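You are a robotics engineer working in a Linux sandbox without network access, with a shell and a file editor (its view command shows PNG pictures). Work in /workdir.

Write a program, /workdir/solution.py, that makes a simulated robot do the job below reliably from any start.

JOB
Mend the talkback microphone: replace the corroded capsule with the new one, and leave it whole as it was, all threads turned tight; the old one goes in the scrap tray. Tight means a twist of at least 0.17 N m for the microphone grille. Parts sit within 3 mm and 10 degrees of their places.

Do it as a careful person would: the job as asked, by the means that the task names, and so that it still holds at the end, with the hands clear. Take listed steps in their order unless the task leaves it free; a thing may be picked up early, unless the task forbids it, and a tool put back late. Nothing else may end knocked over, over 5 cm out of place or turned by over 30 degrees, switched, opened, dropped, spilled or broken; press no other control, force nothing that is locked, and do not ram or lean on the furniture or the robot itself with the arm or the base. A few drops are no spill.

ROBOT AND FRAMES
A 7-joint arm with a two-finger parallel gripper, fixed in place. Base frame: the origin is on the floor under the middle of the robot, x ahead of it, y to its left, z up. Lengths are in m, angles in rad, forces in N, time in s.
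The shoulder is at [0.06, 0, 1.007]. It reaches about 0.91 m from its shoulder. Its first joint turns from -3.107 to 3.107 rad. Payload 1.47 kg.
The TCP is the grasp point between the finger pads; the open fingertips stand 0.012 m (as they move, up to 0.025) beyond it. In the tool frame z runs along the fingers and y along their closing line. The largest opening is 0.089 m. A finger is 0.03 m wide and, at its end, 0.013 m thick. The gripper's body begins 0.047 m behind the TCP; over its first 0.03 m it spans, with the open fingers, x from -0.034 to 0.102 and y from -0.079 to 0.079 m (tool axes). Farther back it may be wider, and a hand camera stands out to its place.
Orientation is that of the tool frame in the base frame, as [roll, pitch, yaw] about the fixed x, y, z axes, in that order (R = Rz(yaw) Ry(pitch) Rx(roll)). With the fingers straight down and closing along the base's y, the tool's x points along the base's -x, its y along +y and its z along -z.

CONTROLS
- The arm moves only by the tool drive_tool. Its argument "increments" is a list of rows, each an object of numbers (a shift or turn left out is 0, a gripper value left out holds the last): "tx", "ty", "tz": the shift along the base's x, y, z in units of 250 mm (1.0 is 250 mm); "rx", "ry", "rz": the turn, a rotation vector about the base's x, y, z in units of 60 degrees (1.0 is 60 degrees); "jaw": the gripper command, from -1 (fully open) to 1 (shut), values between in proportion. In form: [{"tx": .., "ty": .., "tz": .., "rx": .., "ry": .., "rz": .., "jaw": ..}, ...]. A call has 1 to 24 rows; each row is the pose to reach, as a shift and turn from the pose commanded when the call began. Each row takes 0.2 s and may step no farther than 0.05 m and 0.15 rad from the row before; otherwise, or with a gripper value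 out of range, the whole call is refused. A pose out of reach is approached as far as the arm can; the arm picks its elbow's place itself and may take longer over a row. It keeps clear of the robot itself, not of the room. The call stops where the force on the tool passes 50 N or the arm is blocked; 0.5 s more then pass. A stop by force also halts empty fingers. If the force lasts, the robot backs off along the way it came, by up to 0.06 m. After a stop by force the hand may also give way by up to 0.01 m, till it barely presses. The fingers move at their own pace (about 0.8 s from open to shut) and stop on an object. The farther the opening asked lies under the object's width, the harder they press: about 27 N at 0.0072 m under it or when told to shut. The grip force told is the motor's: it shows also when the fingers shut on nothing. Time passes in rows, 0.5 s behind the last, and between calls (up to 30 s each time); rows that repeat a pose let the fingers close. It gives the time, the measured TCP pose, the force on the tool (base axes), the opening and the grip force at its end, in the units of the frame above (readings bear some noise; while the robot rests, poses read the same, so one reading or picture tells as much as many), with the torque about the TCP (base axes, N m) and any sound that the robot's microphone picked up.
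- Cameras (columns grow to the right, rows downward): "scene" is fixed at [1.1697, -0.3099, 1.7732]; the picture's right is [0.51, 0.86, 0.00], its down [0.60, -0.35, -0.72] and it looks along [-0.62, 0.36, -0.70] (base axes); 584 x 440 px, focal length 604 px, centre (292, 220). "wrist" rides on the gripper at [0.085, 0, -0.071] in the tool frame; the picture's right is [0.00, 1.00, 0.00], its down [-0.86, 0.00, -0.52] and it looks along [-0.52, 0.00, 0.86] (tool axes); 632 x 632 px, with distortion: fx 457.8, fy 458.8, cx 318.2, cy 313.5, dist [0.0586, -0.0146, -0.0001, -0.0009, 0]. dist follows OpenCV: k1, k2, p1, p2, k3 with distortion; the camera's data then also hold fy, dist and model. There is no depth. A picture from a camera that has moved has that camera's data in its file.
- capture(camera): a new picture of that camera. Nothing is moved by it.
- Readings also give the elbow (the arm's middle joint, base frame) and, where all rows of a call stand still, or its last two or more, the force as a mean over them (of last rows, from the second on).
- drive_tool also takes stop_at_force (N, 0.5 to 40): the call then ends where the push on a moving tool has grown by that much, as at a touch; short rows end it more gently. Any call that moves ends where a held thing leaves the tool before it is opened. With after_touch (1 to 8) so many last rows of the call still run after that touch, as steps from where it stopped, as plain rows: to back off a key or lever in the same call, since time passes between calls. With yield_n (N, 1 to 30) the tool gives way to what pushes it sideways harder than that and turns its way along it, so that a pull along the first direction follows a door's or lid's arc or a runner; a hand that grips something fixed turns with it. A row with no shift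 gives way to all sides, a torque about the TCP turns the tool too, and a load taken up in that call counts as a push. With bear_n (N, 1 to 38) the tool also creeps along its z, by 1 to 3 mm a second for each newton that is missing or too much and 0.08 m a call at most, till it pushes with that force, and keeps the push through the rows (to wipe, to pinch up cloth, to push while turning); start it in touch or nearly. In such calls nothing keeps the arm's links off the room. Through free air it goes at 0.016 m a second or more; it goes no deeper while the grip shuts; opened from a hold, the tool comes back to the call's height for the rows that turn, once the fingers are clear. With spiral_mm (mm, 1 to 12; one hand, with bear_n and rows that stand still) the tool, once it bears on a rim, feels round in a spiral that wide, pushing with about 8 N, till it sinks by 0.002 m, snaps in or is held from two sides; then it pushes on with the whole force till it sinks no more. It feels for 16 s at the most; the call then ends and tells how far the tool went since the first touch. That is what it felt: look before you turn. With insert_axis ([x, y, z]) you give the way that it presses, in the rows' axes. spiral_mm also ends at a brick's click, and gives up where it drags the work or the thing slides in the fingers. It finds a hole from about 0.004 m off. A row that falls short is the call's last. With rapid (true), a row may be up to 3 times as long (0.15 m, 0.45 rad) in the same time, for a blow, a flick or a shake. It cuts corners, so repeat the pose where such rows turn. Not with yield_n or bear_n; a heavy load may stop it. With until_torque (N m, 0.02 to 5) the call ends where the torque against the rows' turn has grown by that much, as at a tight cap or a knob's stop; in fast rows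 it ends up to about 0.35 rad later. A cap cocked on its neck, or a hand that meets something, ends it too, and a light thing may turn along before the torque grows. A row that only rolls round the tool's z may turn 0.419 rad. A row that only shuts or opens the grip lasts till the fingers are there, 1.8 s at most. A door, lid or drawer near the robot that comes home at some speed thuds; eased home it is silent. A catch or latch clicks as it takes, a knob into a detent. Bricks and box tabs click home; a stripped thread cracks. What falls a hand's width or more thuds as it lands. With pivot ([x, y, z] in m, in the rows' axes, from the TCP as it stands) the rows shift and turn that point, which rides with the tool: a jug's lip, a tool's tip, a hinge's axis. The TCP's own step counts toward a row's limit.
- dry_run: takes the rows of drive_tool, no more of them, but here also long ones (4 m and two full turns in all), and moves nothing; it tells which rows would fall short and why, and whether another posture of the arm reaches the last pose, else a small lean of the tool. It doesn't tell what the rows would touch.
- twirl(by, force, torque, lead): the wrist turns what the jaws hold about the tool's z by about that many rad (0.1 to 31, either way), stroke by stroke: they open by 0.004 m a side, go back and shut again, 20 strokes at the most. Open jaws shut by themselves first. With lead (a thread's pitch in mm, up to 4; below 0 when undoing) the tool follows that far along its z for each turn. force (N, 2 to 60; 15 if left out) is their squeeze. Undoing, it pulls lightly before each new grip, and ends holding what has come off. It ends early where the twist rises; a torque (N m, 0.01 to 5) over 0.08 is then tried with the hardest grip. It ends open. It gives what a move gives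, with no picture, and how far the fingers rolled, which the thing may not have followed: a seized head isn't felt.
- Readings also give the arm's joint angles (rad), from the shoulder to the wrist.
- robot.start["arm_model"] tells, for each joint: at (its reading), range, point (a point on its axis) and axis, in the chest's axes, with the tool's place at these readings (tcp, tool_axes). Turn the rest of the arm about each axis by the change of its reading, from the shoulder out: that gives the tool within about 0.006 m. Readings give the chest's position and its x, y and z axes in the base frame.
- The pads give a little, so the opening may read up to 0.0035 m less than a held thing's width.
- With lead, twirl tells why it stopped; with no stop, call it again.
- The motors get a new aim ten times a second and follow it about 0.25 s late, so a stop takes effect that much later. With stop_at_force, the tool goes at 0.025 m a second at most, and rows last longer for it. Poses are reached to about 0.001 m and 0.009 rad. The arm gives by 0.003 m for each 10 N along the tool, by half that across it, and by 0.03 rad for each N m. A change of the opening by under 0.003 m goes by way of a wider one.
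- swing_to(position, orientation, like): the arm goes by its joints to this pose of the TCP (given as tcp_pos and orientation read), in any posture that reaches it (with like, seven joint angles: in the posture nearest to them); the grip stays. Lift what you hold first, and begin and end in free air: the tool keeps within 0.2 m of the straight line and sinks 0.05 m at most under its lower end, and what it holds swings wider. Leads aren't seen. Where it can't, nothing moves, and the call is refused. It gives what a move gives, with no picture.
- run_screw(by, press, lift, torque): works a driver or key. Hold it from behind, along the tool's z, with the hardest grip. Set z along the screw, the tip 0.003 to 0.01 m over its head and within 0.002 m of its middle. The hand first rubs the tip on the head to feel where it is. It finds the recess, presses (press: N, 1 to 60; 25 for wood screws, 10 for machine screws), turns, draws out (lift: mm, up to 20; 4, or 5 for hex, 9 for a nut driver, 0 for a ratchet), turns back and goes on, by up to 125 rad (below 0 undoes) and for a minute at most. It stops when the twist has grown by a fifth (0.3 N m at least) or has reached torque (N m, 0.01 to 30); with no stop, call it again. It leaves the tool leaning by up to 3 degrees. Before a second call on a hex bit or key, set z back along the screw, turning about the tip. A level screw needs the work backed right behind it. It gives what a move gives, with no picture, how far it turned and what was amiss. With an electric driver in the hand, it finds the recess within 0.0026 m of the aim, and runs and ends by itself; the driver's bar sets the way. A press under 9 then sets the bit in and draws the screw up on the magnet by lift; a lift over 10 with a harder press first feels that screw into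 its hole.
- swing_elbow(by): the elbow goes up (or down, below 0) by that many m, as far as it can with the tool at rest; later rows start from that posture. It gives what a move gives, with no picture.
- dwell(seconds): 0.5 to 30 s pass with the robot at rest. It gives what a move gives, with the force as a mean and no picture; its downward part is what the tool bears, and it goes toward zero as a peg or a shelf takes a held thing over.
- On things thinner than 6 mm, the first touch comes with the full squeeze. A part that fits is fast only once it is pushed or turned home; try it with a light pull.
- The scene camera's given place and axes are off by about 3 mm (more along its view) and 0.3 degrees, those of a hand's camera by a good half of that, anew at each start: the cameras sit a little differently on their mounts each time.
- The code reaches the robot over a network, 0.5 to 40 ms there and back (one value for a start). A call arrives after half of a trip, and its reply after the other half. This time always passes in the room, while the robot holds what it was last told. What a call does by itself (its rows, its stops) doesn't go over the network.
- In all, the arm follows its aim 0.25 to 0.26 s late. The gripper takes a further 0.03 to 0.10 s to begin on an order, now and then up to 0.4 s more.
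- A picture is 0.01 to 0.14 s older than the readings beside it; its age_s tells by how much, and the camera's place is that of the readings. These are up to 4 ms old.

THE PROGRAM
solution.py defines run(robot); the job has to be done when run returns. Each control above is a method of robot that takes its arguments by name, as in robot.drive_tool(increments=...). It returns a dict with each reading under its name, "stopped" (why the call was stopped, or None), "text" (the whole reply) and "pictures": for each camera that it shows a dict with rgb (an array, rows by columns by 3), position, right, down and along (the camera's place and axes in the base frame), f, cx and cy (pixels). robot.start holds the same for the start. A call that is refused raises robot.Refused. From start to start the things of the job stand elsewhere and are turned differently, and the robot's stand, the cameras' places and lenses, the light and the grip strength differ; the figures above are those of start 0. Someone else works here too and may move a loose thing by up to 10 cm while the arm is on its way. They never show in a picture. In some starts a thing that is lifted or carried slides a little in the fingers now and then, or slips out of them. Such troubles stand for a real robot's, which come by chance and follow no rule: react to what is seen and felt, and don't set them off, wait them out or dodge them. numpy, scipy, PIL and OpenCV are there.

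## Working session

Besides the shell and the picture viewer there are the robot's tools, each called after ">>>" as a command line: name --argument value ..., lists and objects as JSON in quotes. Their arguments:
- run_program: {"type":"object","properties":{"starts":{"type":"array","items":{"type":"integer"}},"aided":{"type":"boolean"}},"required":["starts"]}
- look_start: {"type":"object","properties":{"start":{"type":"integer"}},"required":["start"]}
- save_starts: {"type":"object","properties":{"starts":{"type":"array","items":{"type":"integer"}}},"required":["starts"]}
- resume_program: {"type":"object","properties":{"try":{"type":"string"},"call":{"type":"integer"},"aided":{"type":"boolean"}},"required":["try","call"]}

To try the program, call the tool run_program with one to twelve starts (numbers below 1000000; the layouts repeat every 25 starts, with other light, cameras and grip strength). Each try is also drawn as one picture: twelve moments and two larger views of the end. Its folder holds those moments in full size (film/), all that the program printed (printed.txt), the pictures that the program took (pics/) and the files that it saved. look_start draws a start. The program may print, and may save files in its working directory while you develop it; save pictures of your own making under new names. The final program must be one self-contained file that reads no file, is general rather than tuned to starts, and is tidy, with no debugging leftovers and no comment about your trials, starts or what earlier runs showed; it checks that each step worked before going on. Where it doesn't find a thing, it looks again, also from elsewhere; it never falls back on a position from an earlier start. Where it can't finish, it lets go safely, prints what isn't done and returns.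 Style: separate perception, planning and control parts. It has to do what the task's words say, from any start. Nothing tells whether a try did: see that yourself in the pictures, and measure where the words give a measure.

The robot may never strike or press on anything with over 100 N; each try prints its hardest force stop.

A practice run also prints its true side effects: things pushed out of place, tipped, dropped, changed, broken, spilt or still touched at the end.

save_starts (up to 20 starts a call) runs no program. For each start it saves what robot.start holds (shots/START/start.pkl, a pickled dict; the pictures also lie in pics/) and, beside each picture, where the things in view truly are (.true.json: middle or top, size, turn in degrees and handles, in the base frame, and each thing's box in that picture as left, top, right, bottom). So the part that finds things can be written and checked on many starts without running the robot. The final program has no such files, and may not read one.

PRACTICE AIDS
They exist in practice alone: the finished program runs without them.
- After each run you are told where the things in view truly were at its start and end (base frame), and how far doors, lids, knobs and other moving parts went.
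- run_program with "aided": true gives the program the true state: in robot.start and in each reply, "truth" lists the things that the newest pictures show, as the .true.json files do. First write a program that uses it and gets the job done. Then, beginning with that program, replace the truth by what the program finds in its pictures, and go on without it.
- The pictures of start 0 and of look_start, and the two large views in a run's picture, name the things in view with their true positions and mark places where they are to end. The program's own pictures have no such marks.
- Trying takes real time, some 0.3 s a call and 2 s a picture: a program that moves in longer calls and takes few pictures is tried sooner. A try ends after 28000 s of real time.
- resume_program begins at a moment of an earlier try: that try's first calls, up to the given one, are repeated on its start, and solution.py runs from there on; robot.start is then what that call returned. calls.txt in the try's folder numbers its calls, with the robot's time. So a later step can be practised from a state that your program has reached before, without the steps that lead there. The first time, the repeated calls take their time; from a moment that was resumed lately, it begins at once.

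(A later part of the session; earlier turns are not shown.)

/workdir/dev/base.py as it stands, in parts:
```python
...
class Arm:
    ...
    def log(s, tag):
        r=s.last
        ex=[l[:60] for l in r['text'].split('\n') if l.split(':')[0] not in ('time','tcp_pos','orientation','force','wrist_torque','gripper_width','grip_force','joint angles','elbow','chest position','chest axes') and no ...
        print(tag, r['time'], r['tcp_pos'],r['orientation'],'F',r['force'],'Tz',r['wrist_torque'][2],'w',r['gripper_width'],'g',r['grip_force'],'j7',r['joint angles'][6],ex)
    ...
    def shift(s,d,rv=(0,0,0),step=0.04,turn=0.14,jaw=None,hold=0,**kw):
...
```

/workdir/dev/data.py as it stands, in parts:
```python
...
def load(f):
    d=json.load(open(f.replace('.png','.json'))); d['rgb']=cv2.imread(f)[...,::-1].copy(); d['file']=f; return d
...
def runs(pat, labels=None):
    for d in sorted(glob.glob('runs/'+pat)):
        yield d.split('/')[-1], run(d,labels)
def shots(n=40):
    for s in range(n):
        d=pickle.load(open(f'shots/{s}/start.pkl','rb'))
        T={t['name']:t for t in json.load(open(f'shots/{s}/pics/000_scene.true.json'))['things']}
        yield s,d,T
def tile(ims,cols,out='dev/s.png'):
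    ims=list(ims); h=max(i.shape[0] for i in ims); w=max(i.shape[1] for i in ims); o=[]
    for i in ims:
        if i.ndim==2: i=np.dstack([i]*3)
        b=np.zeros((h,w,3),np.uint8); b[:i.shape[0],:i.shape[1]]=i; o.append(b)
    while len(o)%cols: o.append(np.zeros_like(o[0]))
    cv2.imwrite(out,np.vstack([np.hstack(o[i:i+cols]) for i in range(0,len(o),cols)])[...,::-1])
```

```bash
mkdir -p /workdir/src && cd /workdir && cat > src/a_head.py <<'EOF'
"""Replace the capsule of the talkback microphone.

The file has four parts: perception (pictures to poses), planning (poses to
hand placements and routes), control (moves, grips and their checks) and the
job, which strings them together.  Lengths are in metres, angles in radians.
"""
import itertools
from dataclasses import dataclass, field

import cv2
import numpy as np
from scipy import ndimage
from scipy.optimize import least_squares, minimize
from scipy.spatial.transform import Rotation

UP = np.array([0.0, 0.0, 1.0])

# The bench and the parts.  Heights on a part count from its own foot.
BENCH = 0.760
BASE_RADIUS = 0.062
BASE_TOP = BENCH + 0.010
SOCKET_TOP = BENCH + 0.105


def unit(v):
    v = np.asarray(v, float)
    return v / np.linalg.norm(v, axis=-1, keepdims=True)


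def wrap(angle):
    return (angle + np.pi) % (2 * np.pi) - np.pi


def level(angle):
    """Horizontal unit vector(s) at this bearing."""
    angle = np.asarray(angle, float)
    return np.stack([np.cos(angle), np.sin(angle), np.zeros_like(angle)], -1)


def bearing(v):
    return np.arctan2(v[1], v[0])


def at_height(point, z):
    return np.array([point[0], point[1], z])


def flat_distance(a, b):
    return float(np.hypot(a[0] - b[0], a[1] - b[1]))


def angle_between(a, b):
    return float(np.arccos(np.clip(unit(a) @ unit(b), -1, 1)))

EOF
cat > src/b_view.py <<'EOF'

# --------------------------------------------------------------------------
# Perception
# --------------------------------------------------------------------------

class View:
    """A picture with its camera.  `error` corrects the camera's stated place and axes."""

    def __init__(self, picture, error=np.zeros(6)):
        self.rgb = np.asarray(picture['rgb'], np.float32)
        self.stated_origin = np.array(picture['position'], float)
        self.stated_axes = Rotation.from_matrix(
            np.array([picture['right'], picture['down'], picture['along']], float)).as_matrix()
        self.focal = np.array([picture['f'], picture.get('fy', picture['f'])], float)
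        self.centre = np.array([picture['cx'], picture['cy']], float) + PIXEL_OFFSET
        self.dist = np.array(picture.get('dist', np.zeros(5)), float)
        self.shade = np.log(self.rgb.mean(2) + 12)
        self.correct(error)

    def correct(self, error):
        self.origin = self.stated_origin + error[:3] @ self.stated_axes
        self.axes = Rotation.from_rotvec(error[3:]).as_matrix().T @ self.stated_axes

    def project(self, points):
        """Pixels of points in the base frame; far outside for points behind the camera."""
        q = (np.asarray(points) - self.origin) @ self.axes.T
        depth = np.maximum(q[..., 2], 1e-3)
        x, y = np.clip(q[..., 0] / depth, -1.5, 1.5), np.clip(q[..., 1] / depth, -1.5, 1.5)
        k1, k2, p1, p2, k3 = self.dist
        r2 = x * x + y * y
        scale = 1 + r2 * (k1 + r2 * (k2 + r2 * k3))
        bent = np.stack([x * scale + 2 * p1 * x * y + p2 * (r2 + 2 * x * x),
                         y * scale + p1 * (r2 + 2 * y * y) + 2 * p2 * x * y], -1)
        return bent * self.focal + self.centre

    def rays(self, pixels):
        bent = (np.asarray(pixels, float) - self.centre) / self.focal
        flat = cv2.undistortPoints(bent.reshape(-1, 1, 2), np.eye(3), self.dist).reshape(bent.shape)
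        return unit(np.concatenate([flat, np.ones_like(flat[..., :1])], -1) @ self.axes)

    def on_level(self, pixels, z):
        """Where the rays through these pixels meet the horizontal plane at z."""
        rays = self.rays(pixels)
        return self.origin + rays * ((z - self.origin[2]) / np.minimum(rays[..., 2:], -1e-3))

    def holds(self, pixels, margin=2):
        size = np.array(self.shade.shape[::-1])
        return ((pixels >= margin) & (pixels < size - 1 - margin)).all(-1)

    def sample(self, image, pixels):
        """Values of a picture-sized array at these pixels."""
        pixels = np.asarray(pixels, np.float32)
        flat = pixels.reshape(-1, 2)
        rows = -(-len(flat) // 1024)
        table = np.zeros((rows * 1024, 2), np.float32)
        table[:len(flat)] = flat
        values = cv2.remap(image, table.reshape(rows, 1024, 2), None, cv2.INTER_LINEAR,
                           borderMode=cv2.BORDER_REPLICATE)
        return values.reshape(rows * 1024, -1)[:len(flat)].reshape(pixels.shape[:-1] + image.shape[2:])


class Plan:
    """A square of a horizontal plane, ruled into cells, as one view shows it."""

    def __init__(self, view, centre, half, cell):
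        self.view, self.cell = view, cell
        steps = np.arange(-round(half / cell), round(half / cell) + 1) * cell
        self.corner = np.asarray(centre, float) + [steps[0], steps[0], 0]
        xs, ys = np.meshgrid(steps, steps)
        self.points = np.asarray(centre, float) + np.stack([xs, ys, np.zeros_like(xs)], -1)
        self.pixels = view.project(self.points)
        self.seen = view.holds(self.pixels)

    def of(self, image):
        return self.view.sample(image, self.pixels)

    def point(self, column, row):
        return self.corner + [column * self.cell, row * self.cell, 0]


def blur(image, sigma):
    return cv2.GaussianBlur(np.asarray(image, np.float32), (0, 0), sigma)


def peaks(score, spacing, count):
    """(column, row, value) of the best local maxima."""
    rows, columns = np.nonzero(score == ndimage.maximum_filter(score, spacing))
    order = np.argsort(-score[rows, columns])[:count]
    return [(columns[i], rows[i], float(score[rows[i], columns[i]])) for i in order]

EOF
cat > dev/t_coarse.py <<'EOF'
import sys; sys.path.insert(0,'dev')
from data import *
exec(open('src/a_head.py').read()); PIXEL_OFFSET=-0.5; exec(open('src/b_view.py').read())
def ring_score(plan, radius):
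    sh=blur(plan.of(plan.view.shade),1.0)
    gy,gx=np.gradient(sh); m=np.hypot(gx,gy)+0.02
    gx=gx/m*plan.seen; gy=gy/m*plan.seen
    n=int(radius/plan.cell)+4; ys,xs=np.mgrid[-n:n+1,-n:n+1]; r=np.hypot(xs,ys)+1e-6
    ring=np.exp(-0.5*((r-radius/plan.cell)/0.8)**2); ring/=ring.sum()
    f=lambda a,k: cv2.filter2D(a.astype(np.float32),-1,k.astype(np.float32),borderType=cv2.BORDER_CONSTANT)
    w=np.hypot(gx,gy)+1e-6
    signed=-(f(gx,ring*xs/r)+f(gy,ring*ys/r))
    z=(gx+1j*gy)/w; k=(xs+1j*ys)/r
    tot=signed*1.0
    for o in (2,3,4):
        a=(-z)**o*w; b=k**o*ring
        tot=tot+f(a.real,b.real)+f(a.imag,b.imag)
    return tot/4
if __name__=='__main__':
  for s,d,T in shots():
    v=View(d['pictures']['scene']); p=Plan(v,[0.3,0.1,BASE_TOP],0.8,0.0025)
    sc=ring_score(p,BASE_RADIUS); m=T['talkback microphone']['centre']
    print(s,[(round(x[2],2),int(1000*flat_distance(p.point(*x[:2]),m))) for x in peaks(sc,21,4)])
  for n,rs in runs('013*',['over']):
    v=View(rs[0]['pic']); p=Plan(v,[0.3,0.1,BASE_TOP],0.8,0.0025)
    sc=ring_score(p,BASE_RADIUS); m=rs[0]['T']['talkback microphone']['centre']
    print(n,[(round(x[2],2),int(1000*flat_distance(p.point(*x[:2]),m))) for x in peaks(sc,21,4)])
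EOF
time python dev/t_coarse.py
```

```text
0 [(0.62, 543), (0.58, 6), (0.35, 241), (0.27, 122)]
1 [(0.42, 1), (0.36, 191), (0.31, 348), (0.25, 238)]
2 [(0.76, 4), (0.31, 297), (0.26, 125), (0.25, 688)]
3 [(0.76, 5), (0.56, 562), (0.28, 465), (0.27, 754)]
4 [(0.64, 645), (0.45, 2), (0.33, 199), (0.27, 168)]
5 [(0.52, 3), (0.26, 712), (0.25, 164), (0.24, 555)]
6 [(0.65, 5), (0.48, 535), (0.39, 812), (0.38, 178)]
7 [(0.72, 6), (0.63, 578), (0.29, 176), (0.26, 370)]
8 [(0.8, 4), (0.38, 155), (0.32, 371), (0.28, 251)]
9 [(0.7, 0), (0.35, 518), (0.35, 189), (0.32, 326)]
10 [(0.6, 512), (0.44, 1), (0.28, 369), (0.26, 455)]
11 [(0.72, 5), (0.57, 532), (0.31, 318), (0.24, 1005)]
12 [(0.78, 8), (0.3, 130), (0.27, 390), (0.24, 758)]
13 [(0.77, 2), (0.36, 190), (0.34, 509), (0.31, 349)]
14 [(0.78, 0), (0.31, 642), (0.24, 321), (0.23, 470)]
15 [(0.79, 2), (0.49, 524), (0.31, 222), (0.31, 243)]
16 [(0.77, 3), (0.59, 580), (0.31, 331), (0.3, 168)]
17 [(0.77, 3), (0.38, 151), (0.31, 298), (0.28, 299)]
18 [(0.31, 12), (0.29, 345), (0.24, 254), (0.22, 194)]
19 [(0.74, 7), (0.57, 499), (0.27, 221), (0.24, 513)]
20 [(0.81, 1), (0.58, 544), (0.3, 340), (0.27, 168)]
21 [(0.79, 15), (0.59, 560), (0.29, 241), (0.25, 594)]
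22 [(0.62, 5), (0.26, 167), (0.23, 127), (0.23, 493)]
23 [(0.76, 1), (0.34, 520), (0.28, 413), (0.25, 644)]
24 [(0.71, 2), (0.65, 506), (0.28, 169), (0.25, 453)]
25 [(0.76, 10), (0.6, 544), (0.31, 168), (0.29, 146)]
26 [(0.38, 11), (0.31, 354), (0.3, 733), (0.29, 453)]
27 [(0.35, 492), (0.34, 5), (0.33, 159), (0.25, 438)]
28 [(0.52, 3), (0.37, 525), (0.27, 349), (0.27, 288)]
29 [(0.53, 20), (0.24, 75), (0.24, 331), (0.23, 338)]
30 [(0.67, 2), (0.6, 569), (0.31, 476), (0.27, 178)]
31 [(0.77, 1), (0.41, 534), (0.32, 133), (0.26, 352)]
32 [(0.73, 8), (0.46, 592), (0.39, 199), (0.34, 294)]
33 [(0.5, 15), (0.49, 605), (0.32, 170), (0.29, 370)]
34 [(0.77, 7), (0.42, 185), (0.4, 546), (0.38, 316)]
35 [(0.79, 7), (0.61, 533), (0.28, 357), (0.28, 190)]
36 [(0.52, 8), (0.36, 491), (0.31, 126), (0.27, 298)]
37 [(0.72, 1), (0.63, 486), (0.27, 362), (0.26, 853)]
38 [(0.77, 6), (0.36, 184), (0.31, 360), (0.31, 517)]
39 [(0.78, 2), (0.49, 626), (0.26, 182), (0.24, 411)]
013_start0 [(0.69, 0), (0.44, 488), (0.34, 457), (0.33, 307)]
013_start1 [(0.71, 3), (0.33, 354), (0.25, 184), (0.24, 144)]
013_start10 [(0.7, 4), (0.3, 347), (0.3, 527), (0.26, 139)]
013_start11 [(0.7, 3), (0.38, 439), (0.34, 291), (0.29, 475)]
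013_start13 [(0.67, 0), (0.32, 510), (0.3, 538), (0.28, 355)]
013_start2 [(0.68, 5), (0.43, 491), (0.29, 293), (0.29, 160)]
013_start3 [(0.7, 3), (0.32, 492), (0.31, 521), (0.3, 338)]
013_start5 [(0.72, 4), (0.33, 411), (0.32, 261), (0.27, 457)]
013_start6 [(0.68, 4), (0.43, 479), (0.33, 334), (0.29, 182)]
013_start7 [(0.68, 5), (0.41, 494), (0.34, 302), (0.28, 202)]
013_start8 [(0.7, 2), (0.29, 367), (0.27, 155), (0.23, 222)]
013_start9 [(0.71, 6), (0.39, 492), (0.36, 523), (0.35, 336)]
real	0m18.552s
user	0m18.546s
sys	0m0.245s
```

```bash
cd /workdir && cat > dev/v2.py <<'EOF'
import sys; sys.path.insert(0,'dev')
from data import *
exec(open('src/a_head.py').read()); PIXEL_OFFSET=-0.5; exec(open('src/b_view.py').read())
ims=[]
def rect(v,c,yaw,z):
    s=np.arange(-100,100)*0.0002; X,Y=np.meshgrid(s,s); ex=level(yaw); ey=level(yaw+np.pi/2)
    P=at_height(c,z)+X[...,None]*ex-Y[...,None]*ey
    return v.sample(v.rgb,v.project(P)).astype(np.uint8)
A=[];B=[];C=[];D=[]
for n,rs in runs('013*',['socket','new','old']):
    so=[r for r in rs if r['label']=='socket']; ne=[r for r in rs if r['label']=='new']; ol=[r for r in rs if r['label']=='old']
    if not so: continue
    for r,L in zip(so,(A,B)):
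        t=r['T']['talkback microphone']; L.append(rect(View(r['pic']),t['centre'],np.radians(t['yaw']-90),SOCKET_TOP))
    r=ne[1]; t=r['T']['new capsule']; C.append(rect(View(r['pic']),t['centre'],np.radians(t['yaw']-90),.807))
    r=ol[0]; t=r['T']['talkback microphone']; D.append(rect(View(r['pic']),t['centre'],np.radians(t['yaw']-90),.898))
tile(A+B+C+D,len(A))
EOF
python dev/v2.py
```

```text
(no output)
```

View /workdir/dev/s.png

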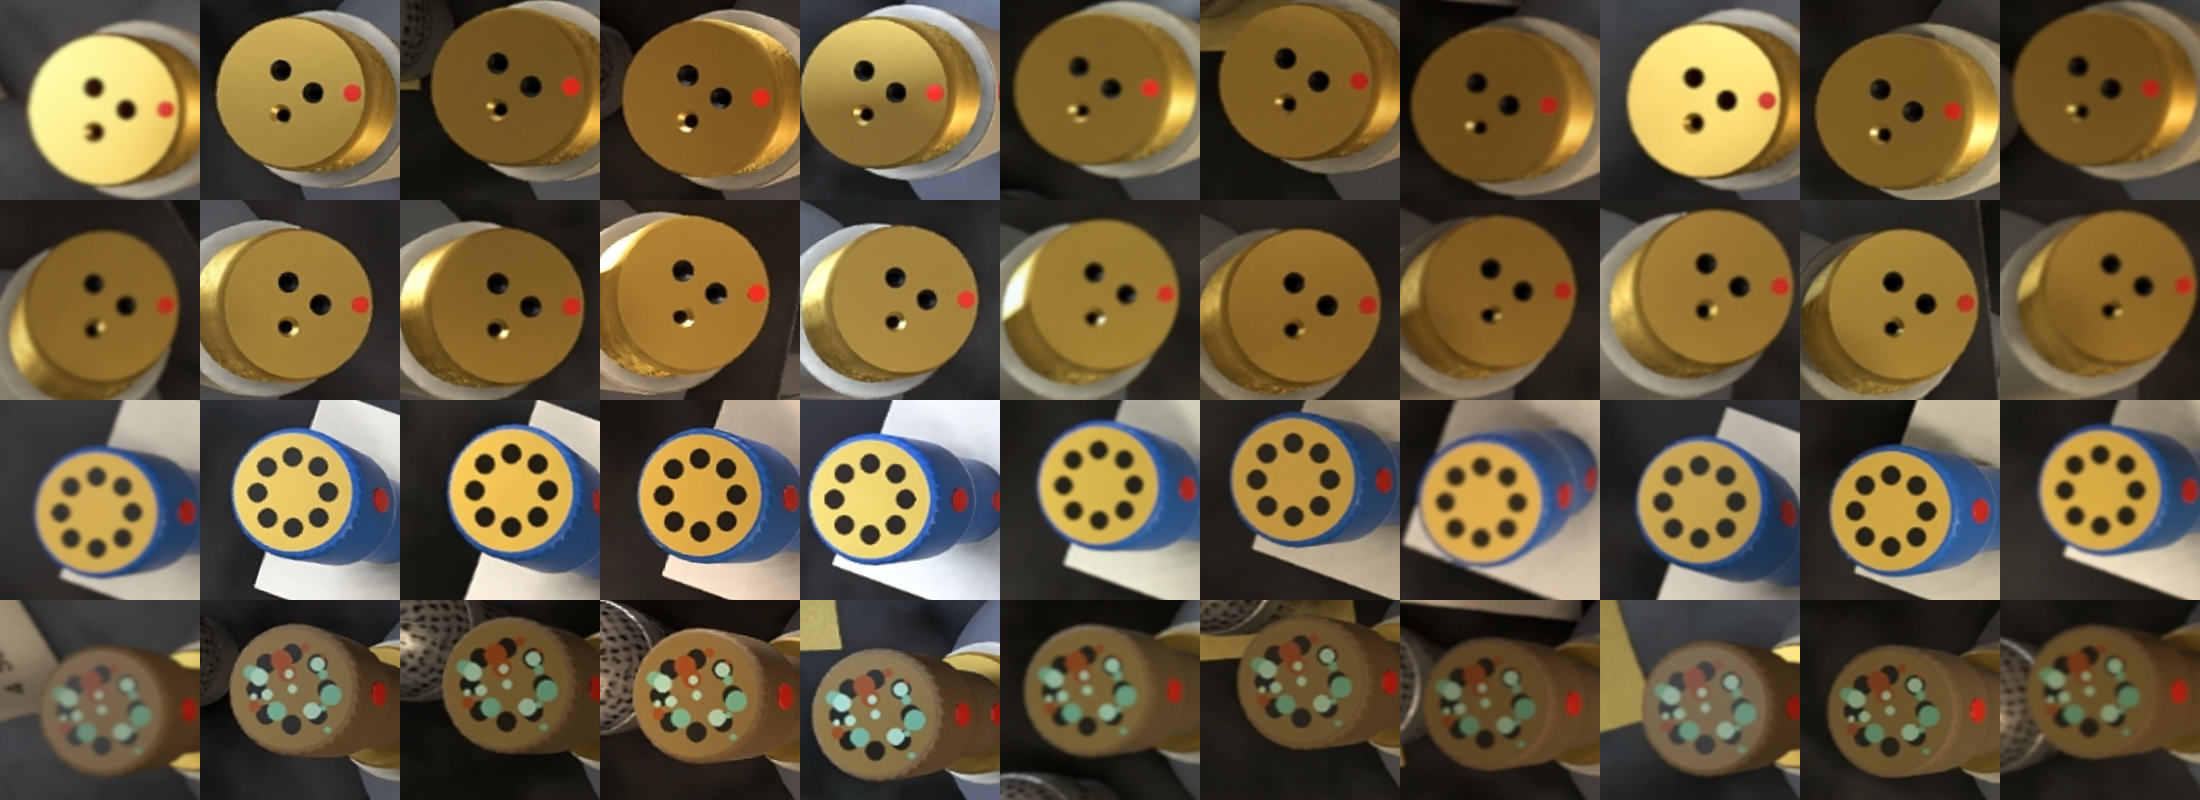

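```bash
cd /workdir && cat >> src/a_head.py <<'EOF'

def turn(vector):
    return Rotation.from_rotvec(vector).as_matrix()


@dataclass
class Pose:
    """A frame: its origin, and its axes as the columns of a matrix."""
    origin: np.ndarray
    axes: np.ndarray

    @staticmethod
    def along(origin, axis=UP, mark=0.0):
        """A frame whose z is `axis`; standing upright, its x has the bearing `mark`."""
        swing = np.cross(UP, axis)
        swing = unit(swing) if np.linalg.norm(swing) > 1e-9 else level(0.0)
        return Pose(np.array(origin, float), turn(swing * angle_between(UP, axis)) @ turn(mark * UP))

    @property
    def axis(self):
        return self.axes[:, 2]

    @property
    def tilt(self):
        return angle_between(self.axis, UP)

    def __call__(self, local):
        return self.origin + np.asarray(local) @ self.axes.T

    def __mul__(self, other):
        return Pose(self(other.origin), self.axes @ other.axes)

    def inverse(self):
        return Pose(-self.origin @ self.axes, self.axes.T)

    def shifted(self, shift):
        return Pose(self.origin + shift, self.axes)

    def turned(self, vector, pivot):
        matrix = turn(vector)
        return Pose(pivot + matrix @ (self.origin - pivot), matrix @ self.axes)

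EOF
cat > src/c_edges.py <<'EOF'

@dataclass
class Edges:
    """Points on a part's edges, with the outward direction of each in the picture.

    `sign` is 1 where the outside is the brighter side, -1 where it is the
    darker, and 0 where it may be either.
    """
    points: np.ndarray
    normals: np.ndarray
    sign: np.ndarray

    @staticmethod
    def join(parts):
        return Edges(*(np.concatenate([getattr(p, name) for p in parts])
                       for name in ('points', 'normals', 'sign')))

    def only(self, keep):
        return Edges(self.points[keep], self.normals[keep], self.sign[keep])


def circle_edges(view, pose, centre, radius, sign, count):
    """Edges of a circle that lies square to the part's axis."""
    angles = np.arange(count) * 2 * np.pi / count
    points = centre + radius * level(angles)
    pixels = view.project(pose(points))
    tangents = np.roll(pixels, -1, 0) - np.roll(pixels, 1, 0)
    normals = unit(tangents[:, ::-1] * [1, -1] + 1e-9)
    normals *= np.sign(((pixels - pixels.mean(0)) * normals).sum(1, keepdims=True))
    return Edges(points, normals, np.full(count, sign))


def edge_response(view, pixels, edges, offsets, width):
    """How strong an edge lies at each offset along each normal."""
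    tangents = edges.normals[:, ::-1] * [1, -1]
    across = np.concatenate([offsets - 1, offsets + 1])
    spots = (pixels[:, None, None] + across[:, None, None] * edges.normals[:, None, None]
             + np.arange(-width, width + 1)[:, None] * tangents[:, None, None])
    inner, outer = np.split(view.sample(view.rgb, spots).mean(2), 2, 1)
    step = (outer - inner) / ((outer + inner).mean((1, 2), keepdims=True) / 2 + 25)
    sign = edges.sign[:, None]
    return np.where(sign == 0, np.sqrt((step ** 2).mean(2)), np.maximum(step.mean(2) * sign, 0))


def match_edges(view, pose, edges, reach, width):
    """The picture's edges next to the model's: (edges, pixels, weights)."""
    pixels = view.project(pose(edges.points))
    inside = view.holds(pixels, reach + 2)
    edges, pixels = edges.only(inside), pixels[inside]
    if not len(pixels):
        return edges, pixels, np.zeros(0)
    offsets = np.arange(-reach - 0.5, reach + 0.75, 0.5)
    response = edge_response(view, pixels, edges, offsets, width)
    middle = response[:, 1:-1]
    is_peak = (middle >= response[:, :-2]) & (middle > response[:, 2:])
    liking = middle * is_peak * np.exp(-0.5 * (offsets[1:-1] / reach) ** 2)
    rows, best = np.arange(len(pixels)), liking.argmax(1) + 1
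    before, top, after = (response[rows, best + k] for k in (-1, 0, 1))
    fine = np.clip((after - before) / np.maximum(2 * (2 * top - before - after), 1e-6), -1, 1)
    found = pixels + (offsets[best] + 0.5 * fine)[:, None] * edges.normals
    return edges, found, (liking.max(1) > 0) * top ** 2 / (top ** 2 + 0.05 ** 2)


def fit_edges(pose, views, model, freedom, reaches, width=1, frame=np.eye(3), pivot=np.zeros(3)):
    """Move a part till its edges lie on the pictures' edges.

    `freedom` tells how far it may be expected to shift along and turn about
    the axes of `frame` (0: not at all).  Returns the pose and the share of
    the model's edges that the pictures bear out.
    """
    start, freedom = pose, np.asarray(freedom, float)
    free = freedom > 0

    def moved(amounts):
        step = np.zeros(6)
        step[free] = amounts * freedom[free]
        return start.turned(frame @ step[3:], start(pivot)).shifted(frame @ step[:3])

    def misses(amounts, matches):
        trial = moved(amounts)
        return np.concatenate([((view.project(trial(edges.points)) - found) * edges.normals).sum(1)
                               for view, (edges, found, _) in zip(views, matches)])

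    amounts, support = np.zeros(free.sum()), 0.0
    for reach in reaches:
        matches = [match_edges(view, pose, model(view, pose), reach, width) for view in views]
        weights = np.concatenate([match[2] for match in matches])
        if len(weights) < 10:
            return pose, 0.0
        miss = misses(amounts, matches)
        slope = np.stack([(misses(amounts + 1e-3 * e, matches) - miss) / 1e-3
                          for e in np.eye(len(amounts))], 1)
        step = np.zeros_like(amounts)
        for tolerance in np.geomspace(reach, max(0.4, reach / 5), 6):
            trust = weights / (1 + ((miss + slope @ step) / tolerance) ** 2) ** 2
            step = -np.linalg.solve(slope.T @ (slope * trust[:, None]) + np.eye(len(step)),
                                    slope.T @ (miss * trust) + amounts)
        amounts = amounts + step
        pose = moved(amounts)
        support = float(np.mean(weights * (np.abs(miss + slope @ step) < 1.0)))
    return pose, support

EOF
cat > src/d_marks.py <<'EOF'

def redness(view):
    red, green, blue = np.moveaxis(view.rgb + 10, 2, 0)
    return np.clip(np.log(red / np.maximum(green, blue)) - 0.3, 0, 0.7) / 0.7


def base_edges(view, pose):
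    """The rim of the microphone's base, less what its own wall and body blur or hide."""
    edges = circle_edges(view, pose, (BASE_TOP - BENCH) * UP, BASE_RADIUS, 0, 180)
    sight = view.origin - pose(edges.points)
    facing = (unit(edges.points * [1, 1, 0]) @ pose.axes.T * sight).sum(1) / sight[:, 2]
    toward = unit((view.origin - pose.origin) * [1, 1, 0])
    behind = edges.points @ pose.axes.T @ toward < -0.85 * BASE_RADIUS
    return edges.only(~behind & ((facing < 0.02) | (facing > 0.3)))


def measure_base(views, guess):
    """The microphone's foot from the rim of its base, and the fit's support."""
    pose, support = fit_edges(Pose.along(at_height(guess, BENCH)), views, base_edges,
                              [0.01, 0.01, 0, 0, 0, 0], (10, 6, 3, 2, 2), width=3)
    return pose.origin, support


def socket_edges(view, pose):
    holes = [circle_edges(view, pose, SOCKET_RING * level(k * 2 * np.pi / 3), SOCKET_HOLE, 1, 20)
             for k in range(3)]
    return Edges.join(holes + [circle_edges(view, pose, SOCKET_DOT * level(0.0), DOT_RADIUS, 0, 20)])


def measure_socket(view, guess):
    """The socket's face, its x toward the red dot, or None where it doesn't show."""
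    centre = at_height(guess, SOCKET_TOP)
    size = view.focal[0] * SOCKET_HOLE / np.linalg.norm(centre - view.origin)
    dark = blur(view.shade, 2 * size) - blur(view.shade, size / 2)
    steps = np.arange(-0.008, 0.0081, 0.0005)
    xs, ys, marks = np.meshgrid(steps, steps, np.radians(np.arange(0, 360, 3)))
    centres = centre + np.stack([xs, ys, np.zeros_like(xs)], -1)
    holes = np.min([view.sample(dark, view.project(centres + SOCKET_RING * level(marks + k * 2 * np.pi / 3)))
                    for k in range(3)], 0)
    dot = view.sample(blur(redness(view), size / 2), view.project(centres + SOCKET_DOT * level(marks)))
    score = np.maximum(holes, 0) * dot
    best = np.unravel_index(score.argmax(), score.shape)
    if score[best] < 0.02:
        return None
    pose, support = fit_edges(Pose.along(centres[best], UP, marks[best]), [view], socket_edges,
                              [0.002, 0.002, 0, 0, 0, 0.2], (3, 2, 2))
    return pose if support > 0.5 else None


def face_edges(view, pose):
    top = CAPSULE_LENGTH * UP
    holes = [circle_edges(view, pose, top + FACE_RING * level(k * np.pi / 4), FACE_HOLE, 1, 16)
             for k in range(8)]
    return Edges.join(holes)


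def find_face_holes(view):
    """Pixels of the eight holes in the new capsule's yellow face, in turn, or None."""
    yellow = blur(view.rgb[..., :2].mean(2) - view.rgb[..., 2], 0.7)
    octagon = level(np.arange(8) * np.pi / 4)[:, :2]
    best, least = None, 0.06
    for threshold in np.geomspace(8, 130, 16):
        contours, tree = cv2.findContours((yellow > threshold).astype(np.uint8),
                                          cv2.RETR_CCOMP, cv2.CHAIN_APPROX_NONE)
        if tree is None:
            continue
        parents = tree[0, :, 3]
        for parent in np.nonzero(np.bincount(parents[parents >= 0]) >= 8)[0]:
            holes = [cv2.moments(contours[i]) for i in np.nonzero(parents == parent)[0][:30]]
            holes = sorted(holes, key=lambda m: -m['m00'])[:8]
            if holes[-1]['m00'] < max(4, 0.25 * holes[0]['m00']):
                continue
            pixels = np.array([[m['m10'] / m['m00'], m['m01'] / m['m00']] for m in holes])
            spokes = pixels - pixels.mean(0)
            order = np.argsort(-np.arctan2(spokes[:, 1], spokes[:, 0]))
            mapping = np.linalg.lstsq(octagon, spokes[order], rcond=None)[0]
            misfit = np.sqrt(((octagon @ mapping - spokes[order]) ** 2).sum() / (spokes ** 2).sum())
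            if misfit < least:
                best, least = pixels[order], misfit
    return best


def dots_showing(view, pose):
    """How red the picture is where the capsule's dots would be; 0 for dots that face away."""
    points = np.array([[radius, 0, z] for z, radius in CAPSULE_DOTS])
    facing = unit(view.origin - pose(points)) @ pose.axes[:, 0] > 0.1
    size = view.focal[0] * DOT_RADIUS / np.linalg.norm(pose.origin - view.origin)
    red = ndimage.maximum_filter(blur(redness(view), 1.0), int(2 * size) + 1)
    return float((view.sample(red, view.project(pose(points))) * facing).sum())


def measure_capsule(view, axis=UP, upright=False):
    """The new capsule from its face: (pose, whether a red dot fixed its turn), or None.

    `axis` is roughly the way it points; `upright` says that it is known to stand.
    """
    pixels = find_face_holes(view)
    if pixels is None:
        return None
    rays = view.rays(pixels) @ view.axes.T
    ring = FACE_RING * level(np.arange(8) * np.pi / 4)
    _, turns, shifts, _ = cv2.solvePnPGeneric(ring, rays[:, :2] / rays[:, 2:], np.eye(3), None,
                                              flags=cv2.SOLVEPNP_IPPE)
    camera = Pose(view.origin, view.axes.T)
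    face = max((camera * Pose(shift.ravel(), turn(vector.ravel())) for vector, shift in zip(turns, shifts)),
               key=lambda pose: pose.axis @ axis)
    if upright:
        face = Pose.along(face.origin, UP, bearing(face.axes[:, 0]))
    lean = 0 if upright else 0.2
    pose, support = fit_edges(face.shifted(-CAPSULE_LENGTH * face.axis), [view], face_edges,
                              [0.01, 0.01, 0.01, lean, lean, 0.2], (3, 2, 2),
                              frame=face.axes, pivot=CAPSULE_LENGTH * UP)
    if support < 0.6:
        return None
    options = [pose.turned(pose.axis * k * np.pi / 4, pose.origin) for k in range(8)]
    scores = np.array([dots_showing(view, option) for option in options])
    return options[scores.argmax()], bool(scores.max() > 0.3 and scores.max() > 2 * np.sort(scores)[-2])

EOF
cat > dev/P.py <<'EOF'
import sys,glob; sys.path.insert(0,'dev')
from data import *
exec(open('src/a_head.py').read())
PIXEL_OFFSET=-0.5
SOCKET_RING=.0048; SOCKET_HOLE=.0021; SOCKET_DOT=.0125; DOT_RADIUS=.0017
CAPSULE_LENGTH=.041; FACE_RING=.0072; FACE_HOLE=.002; CAPSULE_DOTS=[(.031,.0135),(.014,.011)]
for f in sorted(glob.glob('src/[b-h]_*.py')): exec(compile(open(f).read(),f,'exec'))
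np.set_printoptions(precision=2,suppress=True,linewidth=200)
EOF
cat > dev/t_marks.py <<'EOF'
exec(open('dev/P.py').read())
import time
for n,rs in runs('013*',['mic','socket','new','new_in_hand','new_in_mic']):
    print(n)
    o=[]
    for r in rs:
        v=View(r['pic']); L=r['label']
        if L in('mic','socket'):
            t=r['T']['talkback microphone']; p,s=measure_base([v],t['centre']); o.append('B%s %.2f'%((p-t['centre'])[:2]*1000,s))
        if L=='socket':
            p=measure_socket(v,t['centre']); o.append('S None' if p is None else 'S%s %.1f'%((p.origin-t['centre'])[:2]*1000,np.degrees(wrap(bearing(p.axes[:,0])-np.radians(t['yaw']-90)))))
        if L.startswith('new'):
            t=r['T'].get('new capsule'); m=measure_capsule(v)
            if m is None or t is None: o.append('C None'); continue
            p,ok=m; o.append('C%s t%.1f/%s y%.1f %d'%((p(0.0205*UP)-t['centre'])*1000,np.degrees(p.tilt),t['tilt'],np.degrees(wrap(bearing(p.axes[:,0])-np.radians(t['yaw']-90))),ok))
    print('  ',' '.join(x for x in o if x[0]!='C')); print('  ',' '.join(x for x in o if x[0]=='C'))
EOF
time python dev/t_marks.py
```

```text
013_start0
   B[ 0.96 -0.45] 0.71 B[1.07 0.16] 0.92 B[ 1.15 -0.4 ] 0.92
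   
013_start1
   B[0.9  1.88] 0.90 B[-1.14  1.  ] 0.92 B[0.36 2.78] 0.93 B[1.26 1.44] 0.84 S[0.43 2.01] 0.5 B[-0.98  0.82] 0.98 S[-0.09  1.2 ] -0.3
   C[ 3.12  1.68 -6.14] t1.2/0 y0.3 1 C[ 2.85  1.92 -1.64] t0.1/0 y0.2 1 C[ 1.32  1.74 -1.86] t0.4/0 y0.4 1 C[ 0.94  0.85 -1.07] t0.7/1 y0.4 1 C[ 2.2   0.85 -2.87] t0.2/0 y0.4 1
013_start10
   B[3.31 1.09] 0.95 B[-1.04  0.61] 0.96 B[2.21 2.73] 0.93 B[2.68 1.9 ] 0.98 S[2.46 1.16] -1.1 B[-1.06 -0.29] 0.99 S[-0.28  0.59] -1.9
   C[ 2.46  2.24 -0.49] t0.2/0 y0.5 1 C[ 2.79  1.54 -0.82] t0.1/0 y0.5 1 C[ 3.07  1.2  -0.4 ] t0.1/0 y0.3 1 C[ 2.56  0.8  -0.67] t0.3/0 y0.4 1 C[ 3.04  1.05 -1.3 ] t0.2/0 y0.3 1
013_start11
   B[-3.77 -2.72] 0.40 B[1.58 0.27] 0.41 B[-1.32 -4.19] 0.42 B[-1.87 -1.87] 0.58 S[-1.35 -3.3 ] -2.0 B[0.38 1.54] 0.34 S[-1.8   0.73] -1.7
   C[-0.87 -3.43  1.88] t0.2/0 y0.0 1 C[-2.99 -2.8   2.95] t0.2/0 y0.1 1 C[-2.81 -2.86  2.94] t0.3/0 y0.5 1 C[-4.49 -1.68  3.  ] t0.3/0 y-0.0 1 C[-3.4  -2.    2.86] t0.1/0 y0.2 1
013_start13
   B[-0.74 -0.73] 0.49 B[ 3.05 -1.27] 0.51 B[-0.22 -2.37] 0.52 B[-1.05 -0.55] 0.36 S[ 0.52 -0.66] -1.2 B[ 3.19 -0.37] 0.35 S[ 1.52 -1.42] -1.3
   C[-1.09 -1.37  2.5 ] t0.3/0 y0.5 1 C[-1.07 -1.34  2.48] t0.2/0 y0.5 1 C[-0.21 -0.64  2.39] t0.2/0 y-0.2 1 C[-0.06 -0.98  1.93] t0.6/0 y0.3 1 C[-0.62 -0.59  1.72] t0.2/0 y0.3 1
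013_start2
   B[5.96 6.17] 0.93 B[-3.11 -2.09] 0.58 B[1.27 5.96] 0.53 B[6.34 3.69] 0.53 S[5.06 2.94] -0.5 B[-0.37 -2.38] 0.59 S[-0.13 -0.87] -1.8
   C[ 4.67  4.97 -2.6 ] t0.1/0 y0.2 1 C[ 4.31  5.14 -0.18] t0.3/0 y0.0 1 C[ 4.02  3.65 -3.18] t0.2/0 y0.0 1 C[ 4.79  4.1  -2.45] t0.6/0 y-0.2 1 C[ 4.48  2.91 -4.47] t0.3/0 y-0.1 1
013_start3
   B[ 3.85 -1.93] 0.95 B[-2.07 -1.05] 0.94 B[3.15 0.52] 0.93 B[ 3.12 -2.69] 0.99 S[ 1.9 -3.1] -1.0 B[-1.98 -1.84] 0.98 S[-1.01 -1.26] -1.2
   C[ 4.81 -1.28 -5.96] t0.7/0 y0.7 1 C[ 4.43 -2.34 -3.49] t0.1/0 y0.4 1 C[ 4.3  -2.66 -1.96] t0.3/0 y0.5 1 C[ 3.48 -4.43 -2.15] t0.2/1 y-0.1 1 C[ 4.49 -3.8  -4.76] t0.1/0 y-0.1 1
013_start5
   B[-0.46 -4.29] 0.43 B[1.47 2.38] 0.52 B[ 2.18 -3.27] 0.45 B[-0.35 -3.81] 0.36 S[ 0.88 -4.12] -1.3 B[0.55 1.77] 0.35 S[-1.02  0.68] -1.3
   C[-0.21 -3.88  1.45] t0.1/0 y-0.0 1 C[-0.05 -4.12  2.33] t0.2/0 y0.1 1 C[-0.64 -3.27  2.58] t0.1/0 y0.0 1 C[-0.1  -3.48  2.49] t0.4/0 y0.2 1 C[-0.99 -3.77  1.35] t0.3/0 y0.2 1
013_start6
   B[3.44 0.72] 0.92 B[-1.38 -2.31] 0.92 B[1.33 1.84] 0.93 B[3.24 1.41] 0.99 S[2.86 0.68] -1.0 B[-0.44 -2.56] 0.98 S[-0.19 -2.09] -1.6
   C[ 5.53  1.9  -3.55] t0.5/0 y-0.3 1 C[ 5.42  1.4  -3.07] t0.7/0 y-0.3 1 C[ 5.45  1.69 -3.04] t0.2/0 y-0.2 1
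013_start7
   B[-1.83  0.76] 0.60 B[-3.18 -1.24] 0.40 B[-2.32  1.14] 0.41 B[-0.31  1.23] 0.55 S[-0.71  0.47] 1.3 B[-2.35 -1.56] 0.35 S[-4.01 -2.18] -1.3
   C[-1.04  0.39 -0.28] t0.2/0 y0.2 1 C[-0.71  0.36  1.38] t0.2/0 y0.3 1 C[-1.76  0.41  1.23] t0.5/0 y0.3 1 C[-0.78  0.21  2.58] t0.6/1 y-0.2 1 C[-0.72 -0.    1.54] t0.2/0 y-0.0 1
013_start8
   B[2.56 2.07] 0.94 B[-1.49  1.35] 0.93 B[1.4  3.17] 0.95 B[2.7  1.69] 0.98 S[2.2  1.83] -0.6 B[-1.19  0.6 ] 0.99 S[-0.5   0.55] -0.6
   C[ 2.92  1.64 -0.69] t0.2/0 y-0.3 1 C[ 2.78  1.77 -0.28] t0.1/0 y-0.3 1 C[ 2.46  2.29 -0.24] t0.2/0 y-0.3 1 C[ 2.05  1.96 -0.67] t0.3/0 y0.6 1 C[ 2.7   2.06 -0.49] t0.0/0 y0.6 1
013_start9
   B[ 2.65 -2.31] 0.89 B[-5.43 -1.3 ] 0.93 B[2.55 0.15] 0.57 B[ 3.39 -2.22] 0.79 S[ 2.38 -2.6 ] -0.7 B[-5.23 -3.03] 0.98 S[-4.33 -2.8 ] -0.2
   C[ 4.36  0.1  -4.6 ] t0.2/0 y0.3 1 C[ 3.08 -1.02 -2.76] t0.1/0 y0.3 1 C[ 2.43 -0.26  0.02] t0.2/0 y0.2 1 C[ 3.35 -2.21 -0.41] t0.6/0 y-0.0 1 C[ 3.51 -2.48 -4.79] t0.4/0 y-0.0 1
real	0m14.351s
user	0m13.733s
sys	0m1.136s
```

```bash
cd /workdir && cat > dev/t_ba.py <<'EOF'
exec(open('dev/P.py').read())
import pickle,os
S=[]
def circ(c,r,sign): return lambda view,pose: circle_edges(view,pose,c,r,sign,24)
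for i,(n,rs) in enumerate(runs('013*',['over','mic','socket','new'])):
    for r in rs:
        v=View(r['pic']); L=r['label']; v.rgb_=None
        def add(kind,p,t,grp):
            S.append(dict(i=i,kind=kind,q=v.stated_axes@(p-v.stated_origin),o=v.stated_origin,A=v.stated_axes,t=np.array(t),grp=(i,grp),L=L))
        if L in('over','mic','socket'):
            t=r['T']['talkback microphone']; g='m1' if L=='socket' else 'm0'
            p,s=fit_edges(Pose.along(at_height(t['centre'],BENCH)),[v],base_edges,[.01,.01,.01,0,0,0],(10,6,3,2,2),width=3)
            add(0,p.origin+.01*UP,t['centre'],g)
        if L=='socket':
            p=measure_socket(v,t['centre'])
            p2,s=fit_edges(p,[v],lambda view,pose: circle_edges(view,pose,0*UP,.015,0,60),[.003,.003,.003,0,0,0],(3,2,2))
            add(1,p.origin,t['centre'],g); add(3,p2.origin,t['centre'],g)
        if L=='new':
            t=r['T']['new capsule']; p,ok=measure_capsule(v,upright=True); add(2,p(CAPSULE_LENGTH*UP),t['centre'],'c')
G=sorted({s['grp'] for s in S}); N=12
def res(x,show=False):
    sc=1+x[:4]*.01; z=np.array([.770,.865,.807,.865])+x[[4,5,6,5]]*1e-3; off=x[8:10]; E=x[10:10+6*N].reshape(N,6); Lm=x[10+6*N:].reshape(-1,2)
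    out=[E.ravel()/np.tile([1.7,1.7,2.5,3,3,3],N), x[5:7]/.4]
    tt={}
    for s in S:
        e=E[s['i']]*1e-3; q=s['q']*sc[s['kind']]; q=q+np.append(off,0)*q[2]/458
        p=s['o']+(e[:3]+turn(e[3:])@q)@s['A']; j=G.index(s['grp'])
        tt[j]=s['t']; d=(p-np.append(s['t'][:2]+Lm[j]*1e-3,z[s['kind']]))*1e3
        ray=unit(p-s['o']); a=d@ray; lat=d-a*ray; D=np.linalg.norm(q)
        out+= [lat/(D*.8),[a/([.5,50,.3,1][s['kind']]*(D/[.25,.15,.13,.15][s['kind']])**2)]]
        if show: s['r']=np.append(s['A'][:2]@lat,a)
    out.append(Lm.ravel()/.3)
    return np.concatenate(out)
x=np.zeros(10+6*N+2*len(G)); R=least_squares(res,x,loss='soft_l1'); x=R.x; res(x,True)
print('scale%',x[:4],'dz',x[4:7],'pixoff',x[8:10]); E=x[10:10+6*N].reshape(N,6); print(E); print(E.mean(0),E.std(0))
for k in range(4):
  for L in ('over','mic','socket','new'):
    r=np.array([s['r'] for s in S if s['kind']==k and s['L']==L])
    if len(r): print(k,L,r.mean(0),r.std(0))
pickle.dump((E*1e-3,{g:x[10+6*N:].reshape(-1,2)[j]*1e-3 for j,g in enumerate(G)}),open('dev/cal.pkl','wb'))
EOF
time python dev/t_ba.py
```

```text
scale% [-0.08  1.43 -0.72 -0.  ] dz [ 0.95 -0.    0.16] pixoff [-0.48 -0.3 ]
[[ 0.56 -0.26 -0.08 -2.28  0.21  0.52]
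 [-0.24 -0.14 -1.37  0.43 -0.3   1.22]
 [ 1.1  -0.73 -1.98  0.12  1.68  0.77]
 [ 1.95 -0.27  3.17 -4.19  1.43 -0.82]
 [-0.38  0.1   2.5  -3.09  0.37  1.18]
 [ 1.74 -2.8  -4.7   0.1  -2.47  0.5 ]
 [ 1.59 -0.71 -2.72  3.45 -2.68 -2.42]
 [ 1.94 -0.25  2.45 -1.11  5.29 -1.62]
 [-0.69 -1.34 -1.31  1.2  -1.89 -1.06]
 [-0.66 -0.64  1.35  3.53 -1.76  4.97]
 [-0.29 -1.19 -1.16  0.13  0.31  3.58]
 [ 0.32 -1.99 -1.9   5.45  3.58 -0.59]]
[ 0.58 -0.85 -0.48  0.31  0.32  0.52] [1.   0.82 2.3  2.71 2.32 2.02]
0 over [ 0.16 -0.04 -0.21] [0.61 0.18 0.85]
0 mic [-0.03  0.01 -0.01] [0.32 0.5  0.42]
0 socket [0.05 0.02 0.04] [0.17 0.12 0.35]
1 socket [0.01 0.03 2.35] [0.19 0.11 2.01]
2 new [-0.04 -0.02  0.89] [0.23 0.35 2.15]
3 socket [-0.   -0.03  0.03] [0.08 0.06 0.55]
real	0m41.359s
user	0m42.245s
sys	0m1.297s
```

```bash
cd /workdir && python - <<'EOF'
s=open('src/c_edges.py').read()
s=s.replace("def fit_edges(pose, views, model, freedom, reaches, width=1, frame=np.eye(3), pivot=np.zeros(3)):",
"def fit_edges(pose, views, model, freedom, reaches, width=1, frame=np.eye(3), pivot=np.zeros(3), swell=1.0):")
s=s.replace("""    the axes of `frame` (0: not at all).  Returns the pose and the share of
    the model's edges that the pictures bear out.""","""    the axes of `frame` (0: not at all), `swell` by how many pixels blur may
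    push all edges in or out.  Returns the pose and the share of the model's
    edges that the pictures bear out.""")
s=s.replace("step[free] = amounts * freedom[free]","step[free] = amounts[1:] * freedom[free]")
s=s.replace("for view, (edges, found, _) in zip(views, matches)])\n","for view, (edges, found, _) in zip(views, matches)]) + swell * amounts[0]\n")
s=s.replace("np.zeros(free.sum()), 0.0","np.zeros(free.sum() + 1), 0.0")
s=s.replace("max(0.4, reach / 5)","max(0.7, reach / 4)")
open('src/c_edges.py','w').write(s)
s=open('dev/t_ba.py').read()
s=s.replace("width=3)","width=3,swell=0)").replace("[.003,.003,.003,0,0,0],(3,2,2))","[.003,.003,.003,0,0,0],(3,2,2),swell=0)")
s+="""
for s in S:
    if s['kind']==2 or np.abs(s['r'][:2]).max()>.5: print(s['i'],s['kind'],s['L'],s['r'])
"""
open('dev/t_ba.py','w').write(s)
EOF
time python dev/t_ba.py
```

```text
scale% [-0.02  3.31  0.49  0.17] dz [1.   0.07 0.19] pixoff [-0.44 -0.35]
[[ 0.57 -0.17 -0.28 -2.3   0.06  0.52]
 [-0.29 -0.05 -1.24  0.68 -0.28  1.69]
 [ 1.13 -0.78 -2.41 -0.53  1.5   0.46]
 [ 1.96 -0.31  2.86 -4.75  1.29 -0.92]
 [-0.39  0.06  2.14 -3.69  0.3   1.16]
 [ 1.82 -2.84 -5.02 -0.4  -2.84  0.4 ]
 [ 1.46 -0.31 -2.72  4.69 -2.5  -1.5 ]
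 [ 1.92 -0.3   2.09 -1.73  5.33 -1.9 ]
 [-0.67 -1.29 -1.37  1.17 -2.06 -1.14]
 [-0.62 -0.59  1.31  3.47 -2.16  5.6 ]
 [-0.29 -1.24 -1.49 -0.48  0.26  3.23]
 [ 0.32 -1.9  -1.95  5.57  3.5  -0.51]]
[ 0.58 -0.81 -0.68  0.14  0.2   0.59] [0.99 0.83 2.26 3.05 2.37 2.06]
0 over [ 0.17 -0.02 -0.1 ] [0.58 0.17 0.75]
0 mic [-0.03  0.    0.  ] [0.32 0.5  0.38]
0 socket [0.04 0.02 0.03] [0.18 0.12 0.3 ]
1 socket [0.01 0.04 5.07] [0.2  0.11 1.98]
2 new [-0.03  0.   -0.06] [0.23 0.32 0.51]
3 socket [-0.01 -0.04 -0.2 ] [0.08 0.12 1.42]
1 2 new [-0.1  -0.37  0.71]
1 2 new [ 0.13  0.43 -0.63]
2 2 new [ 0.09  0.18 -0.4 ]
2 2 new [-0.05  0.02  0.04]
3 2 new [-0.16 -0.14  0.08]
3 2 new [ 0.03 -0.06 -0.03]
4 2 new [-0.    0.1  -0.33]
4 2 new [-0.05 -0.01 -0.05]
5 0 mic [ 1.39  2.48 -0.52]
5 2 new [-0.08 -0.18  0.17]
5 2 new [ 0.54  1.02 -1.79]
6 2 new [0.07 0.03 0.19]
6 2 new [-0.1  -0.04  0.39]
7 0 over [-0.7   0.16  0.19]
7 0 mic [-0.57 -0.04 -0.24]
7 2 new [ 0.22 -0.22  0.18]
7 2 new [-0.23  0.19  0.03]
8 2 new [ 0.04 -0.01  0.  ]
8 2 new [-0.14  0.13 -0.04]
9 0 over [1.92 0.05 0.47]
9 0 mic [-0.51 -1.32  1.21]
9 2 new [-0.53 -0.38 -0.16]
9 2 new [ 0.06 -0.14  0.16]
10 2 new [-0.    0.02 -0.58]
10 2 new [0.05 0.02 0.14]
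11 0 mic [ 0.15 -0.62 -0.54]
11 0 mic [-0.82 -0.18 -1.18]
11 2 new [ 0.16  0.21 -0.23]
11 2 new [-0.61 -0.73  0.8 ]
real	0m43.970s
user	0m46.092s
sys	0m0.888s
```

```bash
cd /workdir && sed -i 's/ + PIXEL_OFFSET//' src/b_view.py && sed -i 's/BASE_TOP = BENCH + 0.010/BASE_TOP = BENCH + 0.011/' src/a_head.py && sed -i 's/SOCKET_RING=.0048/SOCKET_RING=.005/; s/FACE_RING=.0072;/FACE_RING=.00724;/; /PIXEL_OFFSET/d' dev/P.py && sed -i 's/p.origin+.01\*UP/p.origin+.011*UP/; s/\[.770,/[.771,/; s/off=x\[8:10\]/off=x[8:10]*0/' dev/t_ba.py && python dev/t_ba.py | head -22 && cat > dev/t_dim.py <<'EOF'
exec(open('dev/P.py').read())
import pickle
E,LM=pickle.load(open('dev/cal.pkl','rb'))
H=[];Y=[];D=[]
for i,(n,rs) in enumerate(runs('013*',['socket','new_in_hand'])):
    for r in rs:
        v=View(r['pic'],E[i]); L=r['label']
        if L=='socket':
            t=r['T']['talkback microphone']; p=measure_socket(v,t['centre']); Y.append(np.degrees(wrap(bearing(p.axes[:,0])-np.radians(t['yaw']-90))))
            p2,s=fit_edges(p,[v],lambda view,pose: circle_edges(view,pose,0*UP,.015,0,60),[.003,.003,0,0,0,0],(3,2,2))
            F=Pose.along(p2.origin,UP,np.radians(t['yaw']-90)).inverse(); row=[]
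            for c,rad,sg in [(SOCKET_RING*level(k*2*np.pi/3),.0021,1) for k in range(3)]+[(SOCKET_DOT*level(0.),.0017,0)]:
                q,s=fit_edges(p,[v],lambda view,pose: circle_edges(view,pose,c,rad,sg,24),[.003,.003,0,0,0,0],(3,2,2)); row+=list(F(q(c))[:2]*1000)
            H.append(row+list(F(p.origin)[:2]*1000))
        else:
            p,ok=measure_capsule(v); red=redness(v); m=(red>.4).astype(np.uint8); k,lab,st,cen=cv2.connectedComponentsWithStats(m)
            for z,rad in CAPSULE_DOTS:
                px=view_px=v.project(p([rad,0,z])); j=np.argmin(np.linalg.norm(cen[1:]-px,axis=1))+1
                if np.linalg.norm(cen[j]-px)>25: continue
                ray=p.axes.T@v.rays(cen[j]); o=p.inverse()(v.origin); tt=(rad-o[0])/ray[0]; D.append(np.append(rad,o+tt*ray)*1000)
print(np.mean(H,0),np.std(H,0)); print(np.array(Y))
D=np.array(D)
for rad in set(D[:,0]): print(np.median(D[D[:,0]==rad],0),D[D[:,0]==rad].std(0),(D[:,0]==rad).sum())
# side-on rectification of the capsule and the grille in the plane through the axis, square to the view
EOF
python dev/t_dim.py
```

```text
scale% [-0.02  7.4  -0.1   0.17] dz [-0.02  0.07  0.24] pixoff [2350.14 1234.5 ]
[[ 0.56 -0.17 -0.33 -2.64  0.2   0.55]
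 [-0.34  0.13 -1.28  0.91 -0.13  2.2 ]
 [ 1.15 -0.58 -2.43 -0.28  1.57  0.52]
 [ 1.96 -0.31  2.81 -5.05  1.47 -1.2 ]
 [-0.38  0.02  2.1  -4.14  0.4   1.04]
 [ 1.77 -2.67 -5.08 -0.26 -2.66  0.54]
 [ 1.43 -0.2  -2.75  4.76 -2.34 -1.28]
 [ 1.91 -0.34  2.03 -2.18  5.65 -2.66]
 [-0.63 -1.42 -1.41  0.49 -2.01 -1.62]
 [-0.53 -0.57  1.26  3.2  -2.23  4.8 ]
 [-0.21 -1.4  -1.55 -1.26  0.31  2.08]
 [ 0.31 -1.99 -1.99  5.03  3.64 -0.59]]
[ 0.58 -0.79 -0.72 -0.12  0.32  0.37] [0.97 0.84 2.26 3.1  2.42 1.95]
0 over [ 0.16 -0.03 -0.11] [0.57 0.17 0.73]
0 mic [-0.03  0.01  0.  ] [0.31 0.51 0.38]
0 socket [0.05 0.02 0.02] [0.17 0.15 0.29]
1 socket [-0.03  0.02 11.09] [0.18 0.2  2.04]
2 new [-0.03  0.   -0.05] [0.24 0.34 0.52]
3 socket [ 0.02 -0.03 -0.23] [0.07 0.14 1.55]
1 2 new [-0.08 -0.36  0.72]
1 2 new [ 0.13  0.47 -0.63]
[ 4.5  -0.01 -2.01  4.48 -2.03 -4.3  12.58  0.02  0.13  0.14] [0.06 0.04 0.06 0.05 0.37 0.29 0.18 0.07 0.15 0.09]
[ 0.6  -0.6  -1.08 -1.24 -0.93 -0.76 -1.02 -0.51 -0.92 -1.43 -1.   -0.59 -0.14 -0.23 -0.9  -1.02 -0.24 -1.03 -0.54 -0.47 -0.51  0.19]
[11.   11.   -0.01 13.62] [0.   0.   0.04 0.12] 21
[13.5  13.5   0.01 33.7 ] [0.   0.   0.04 0.05] 21
```

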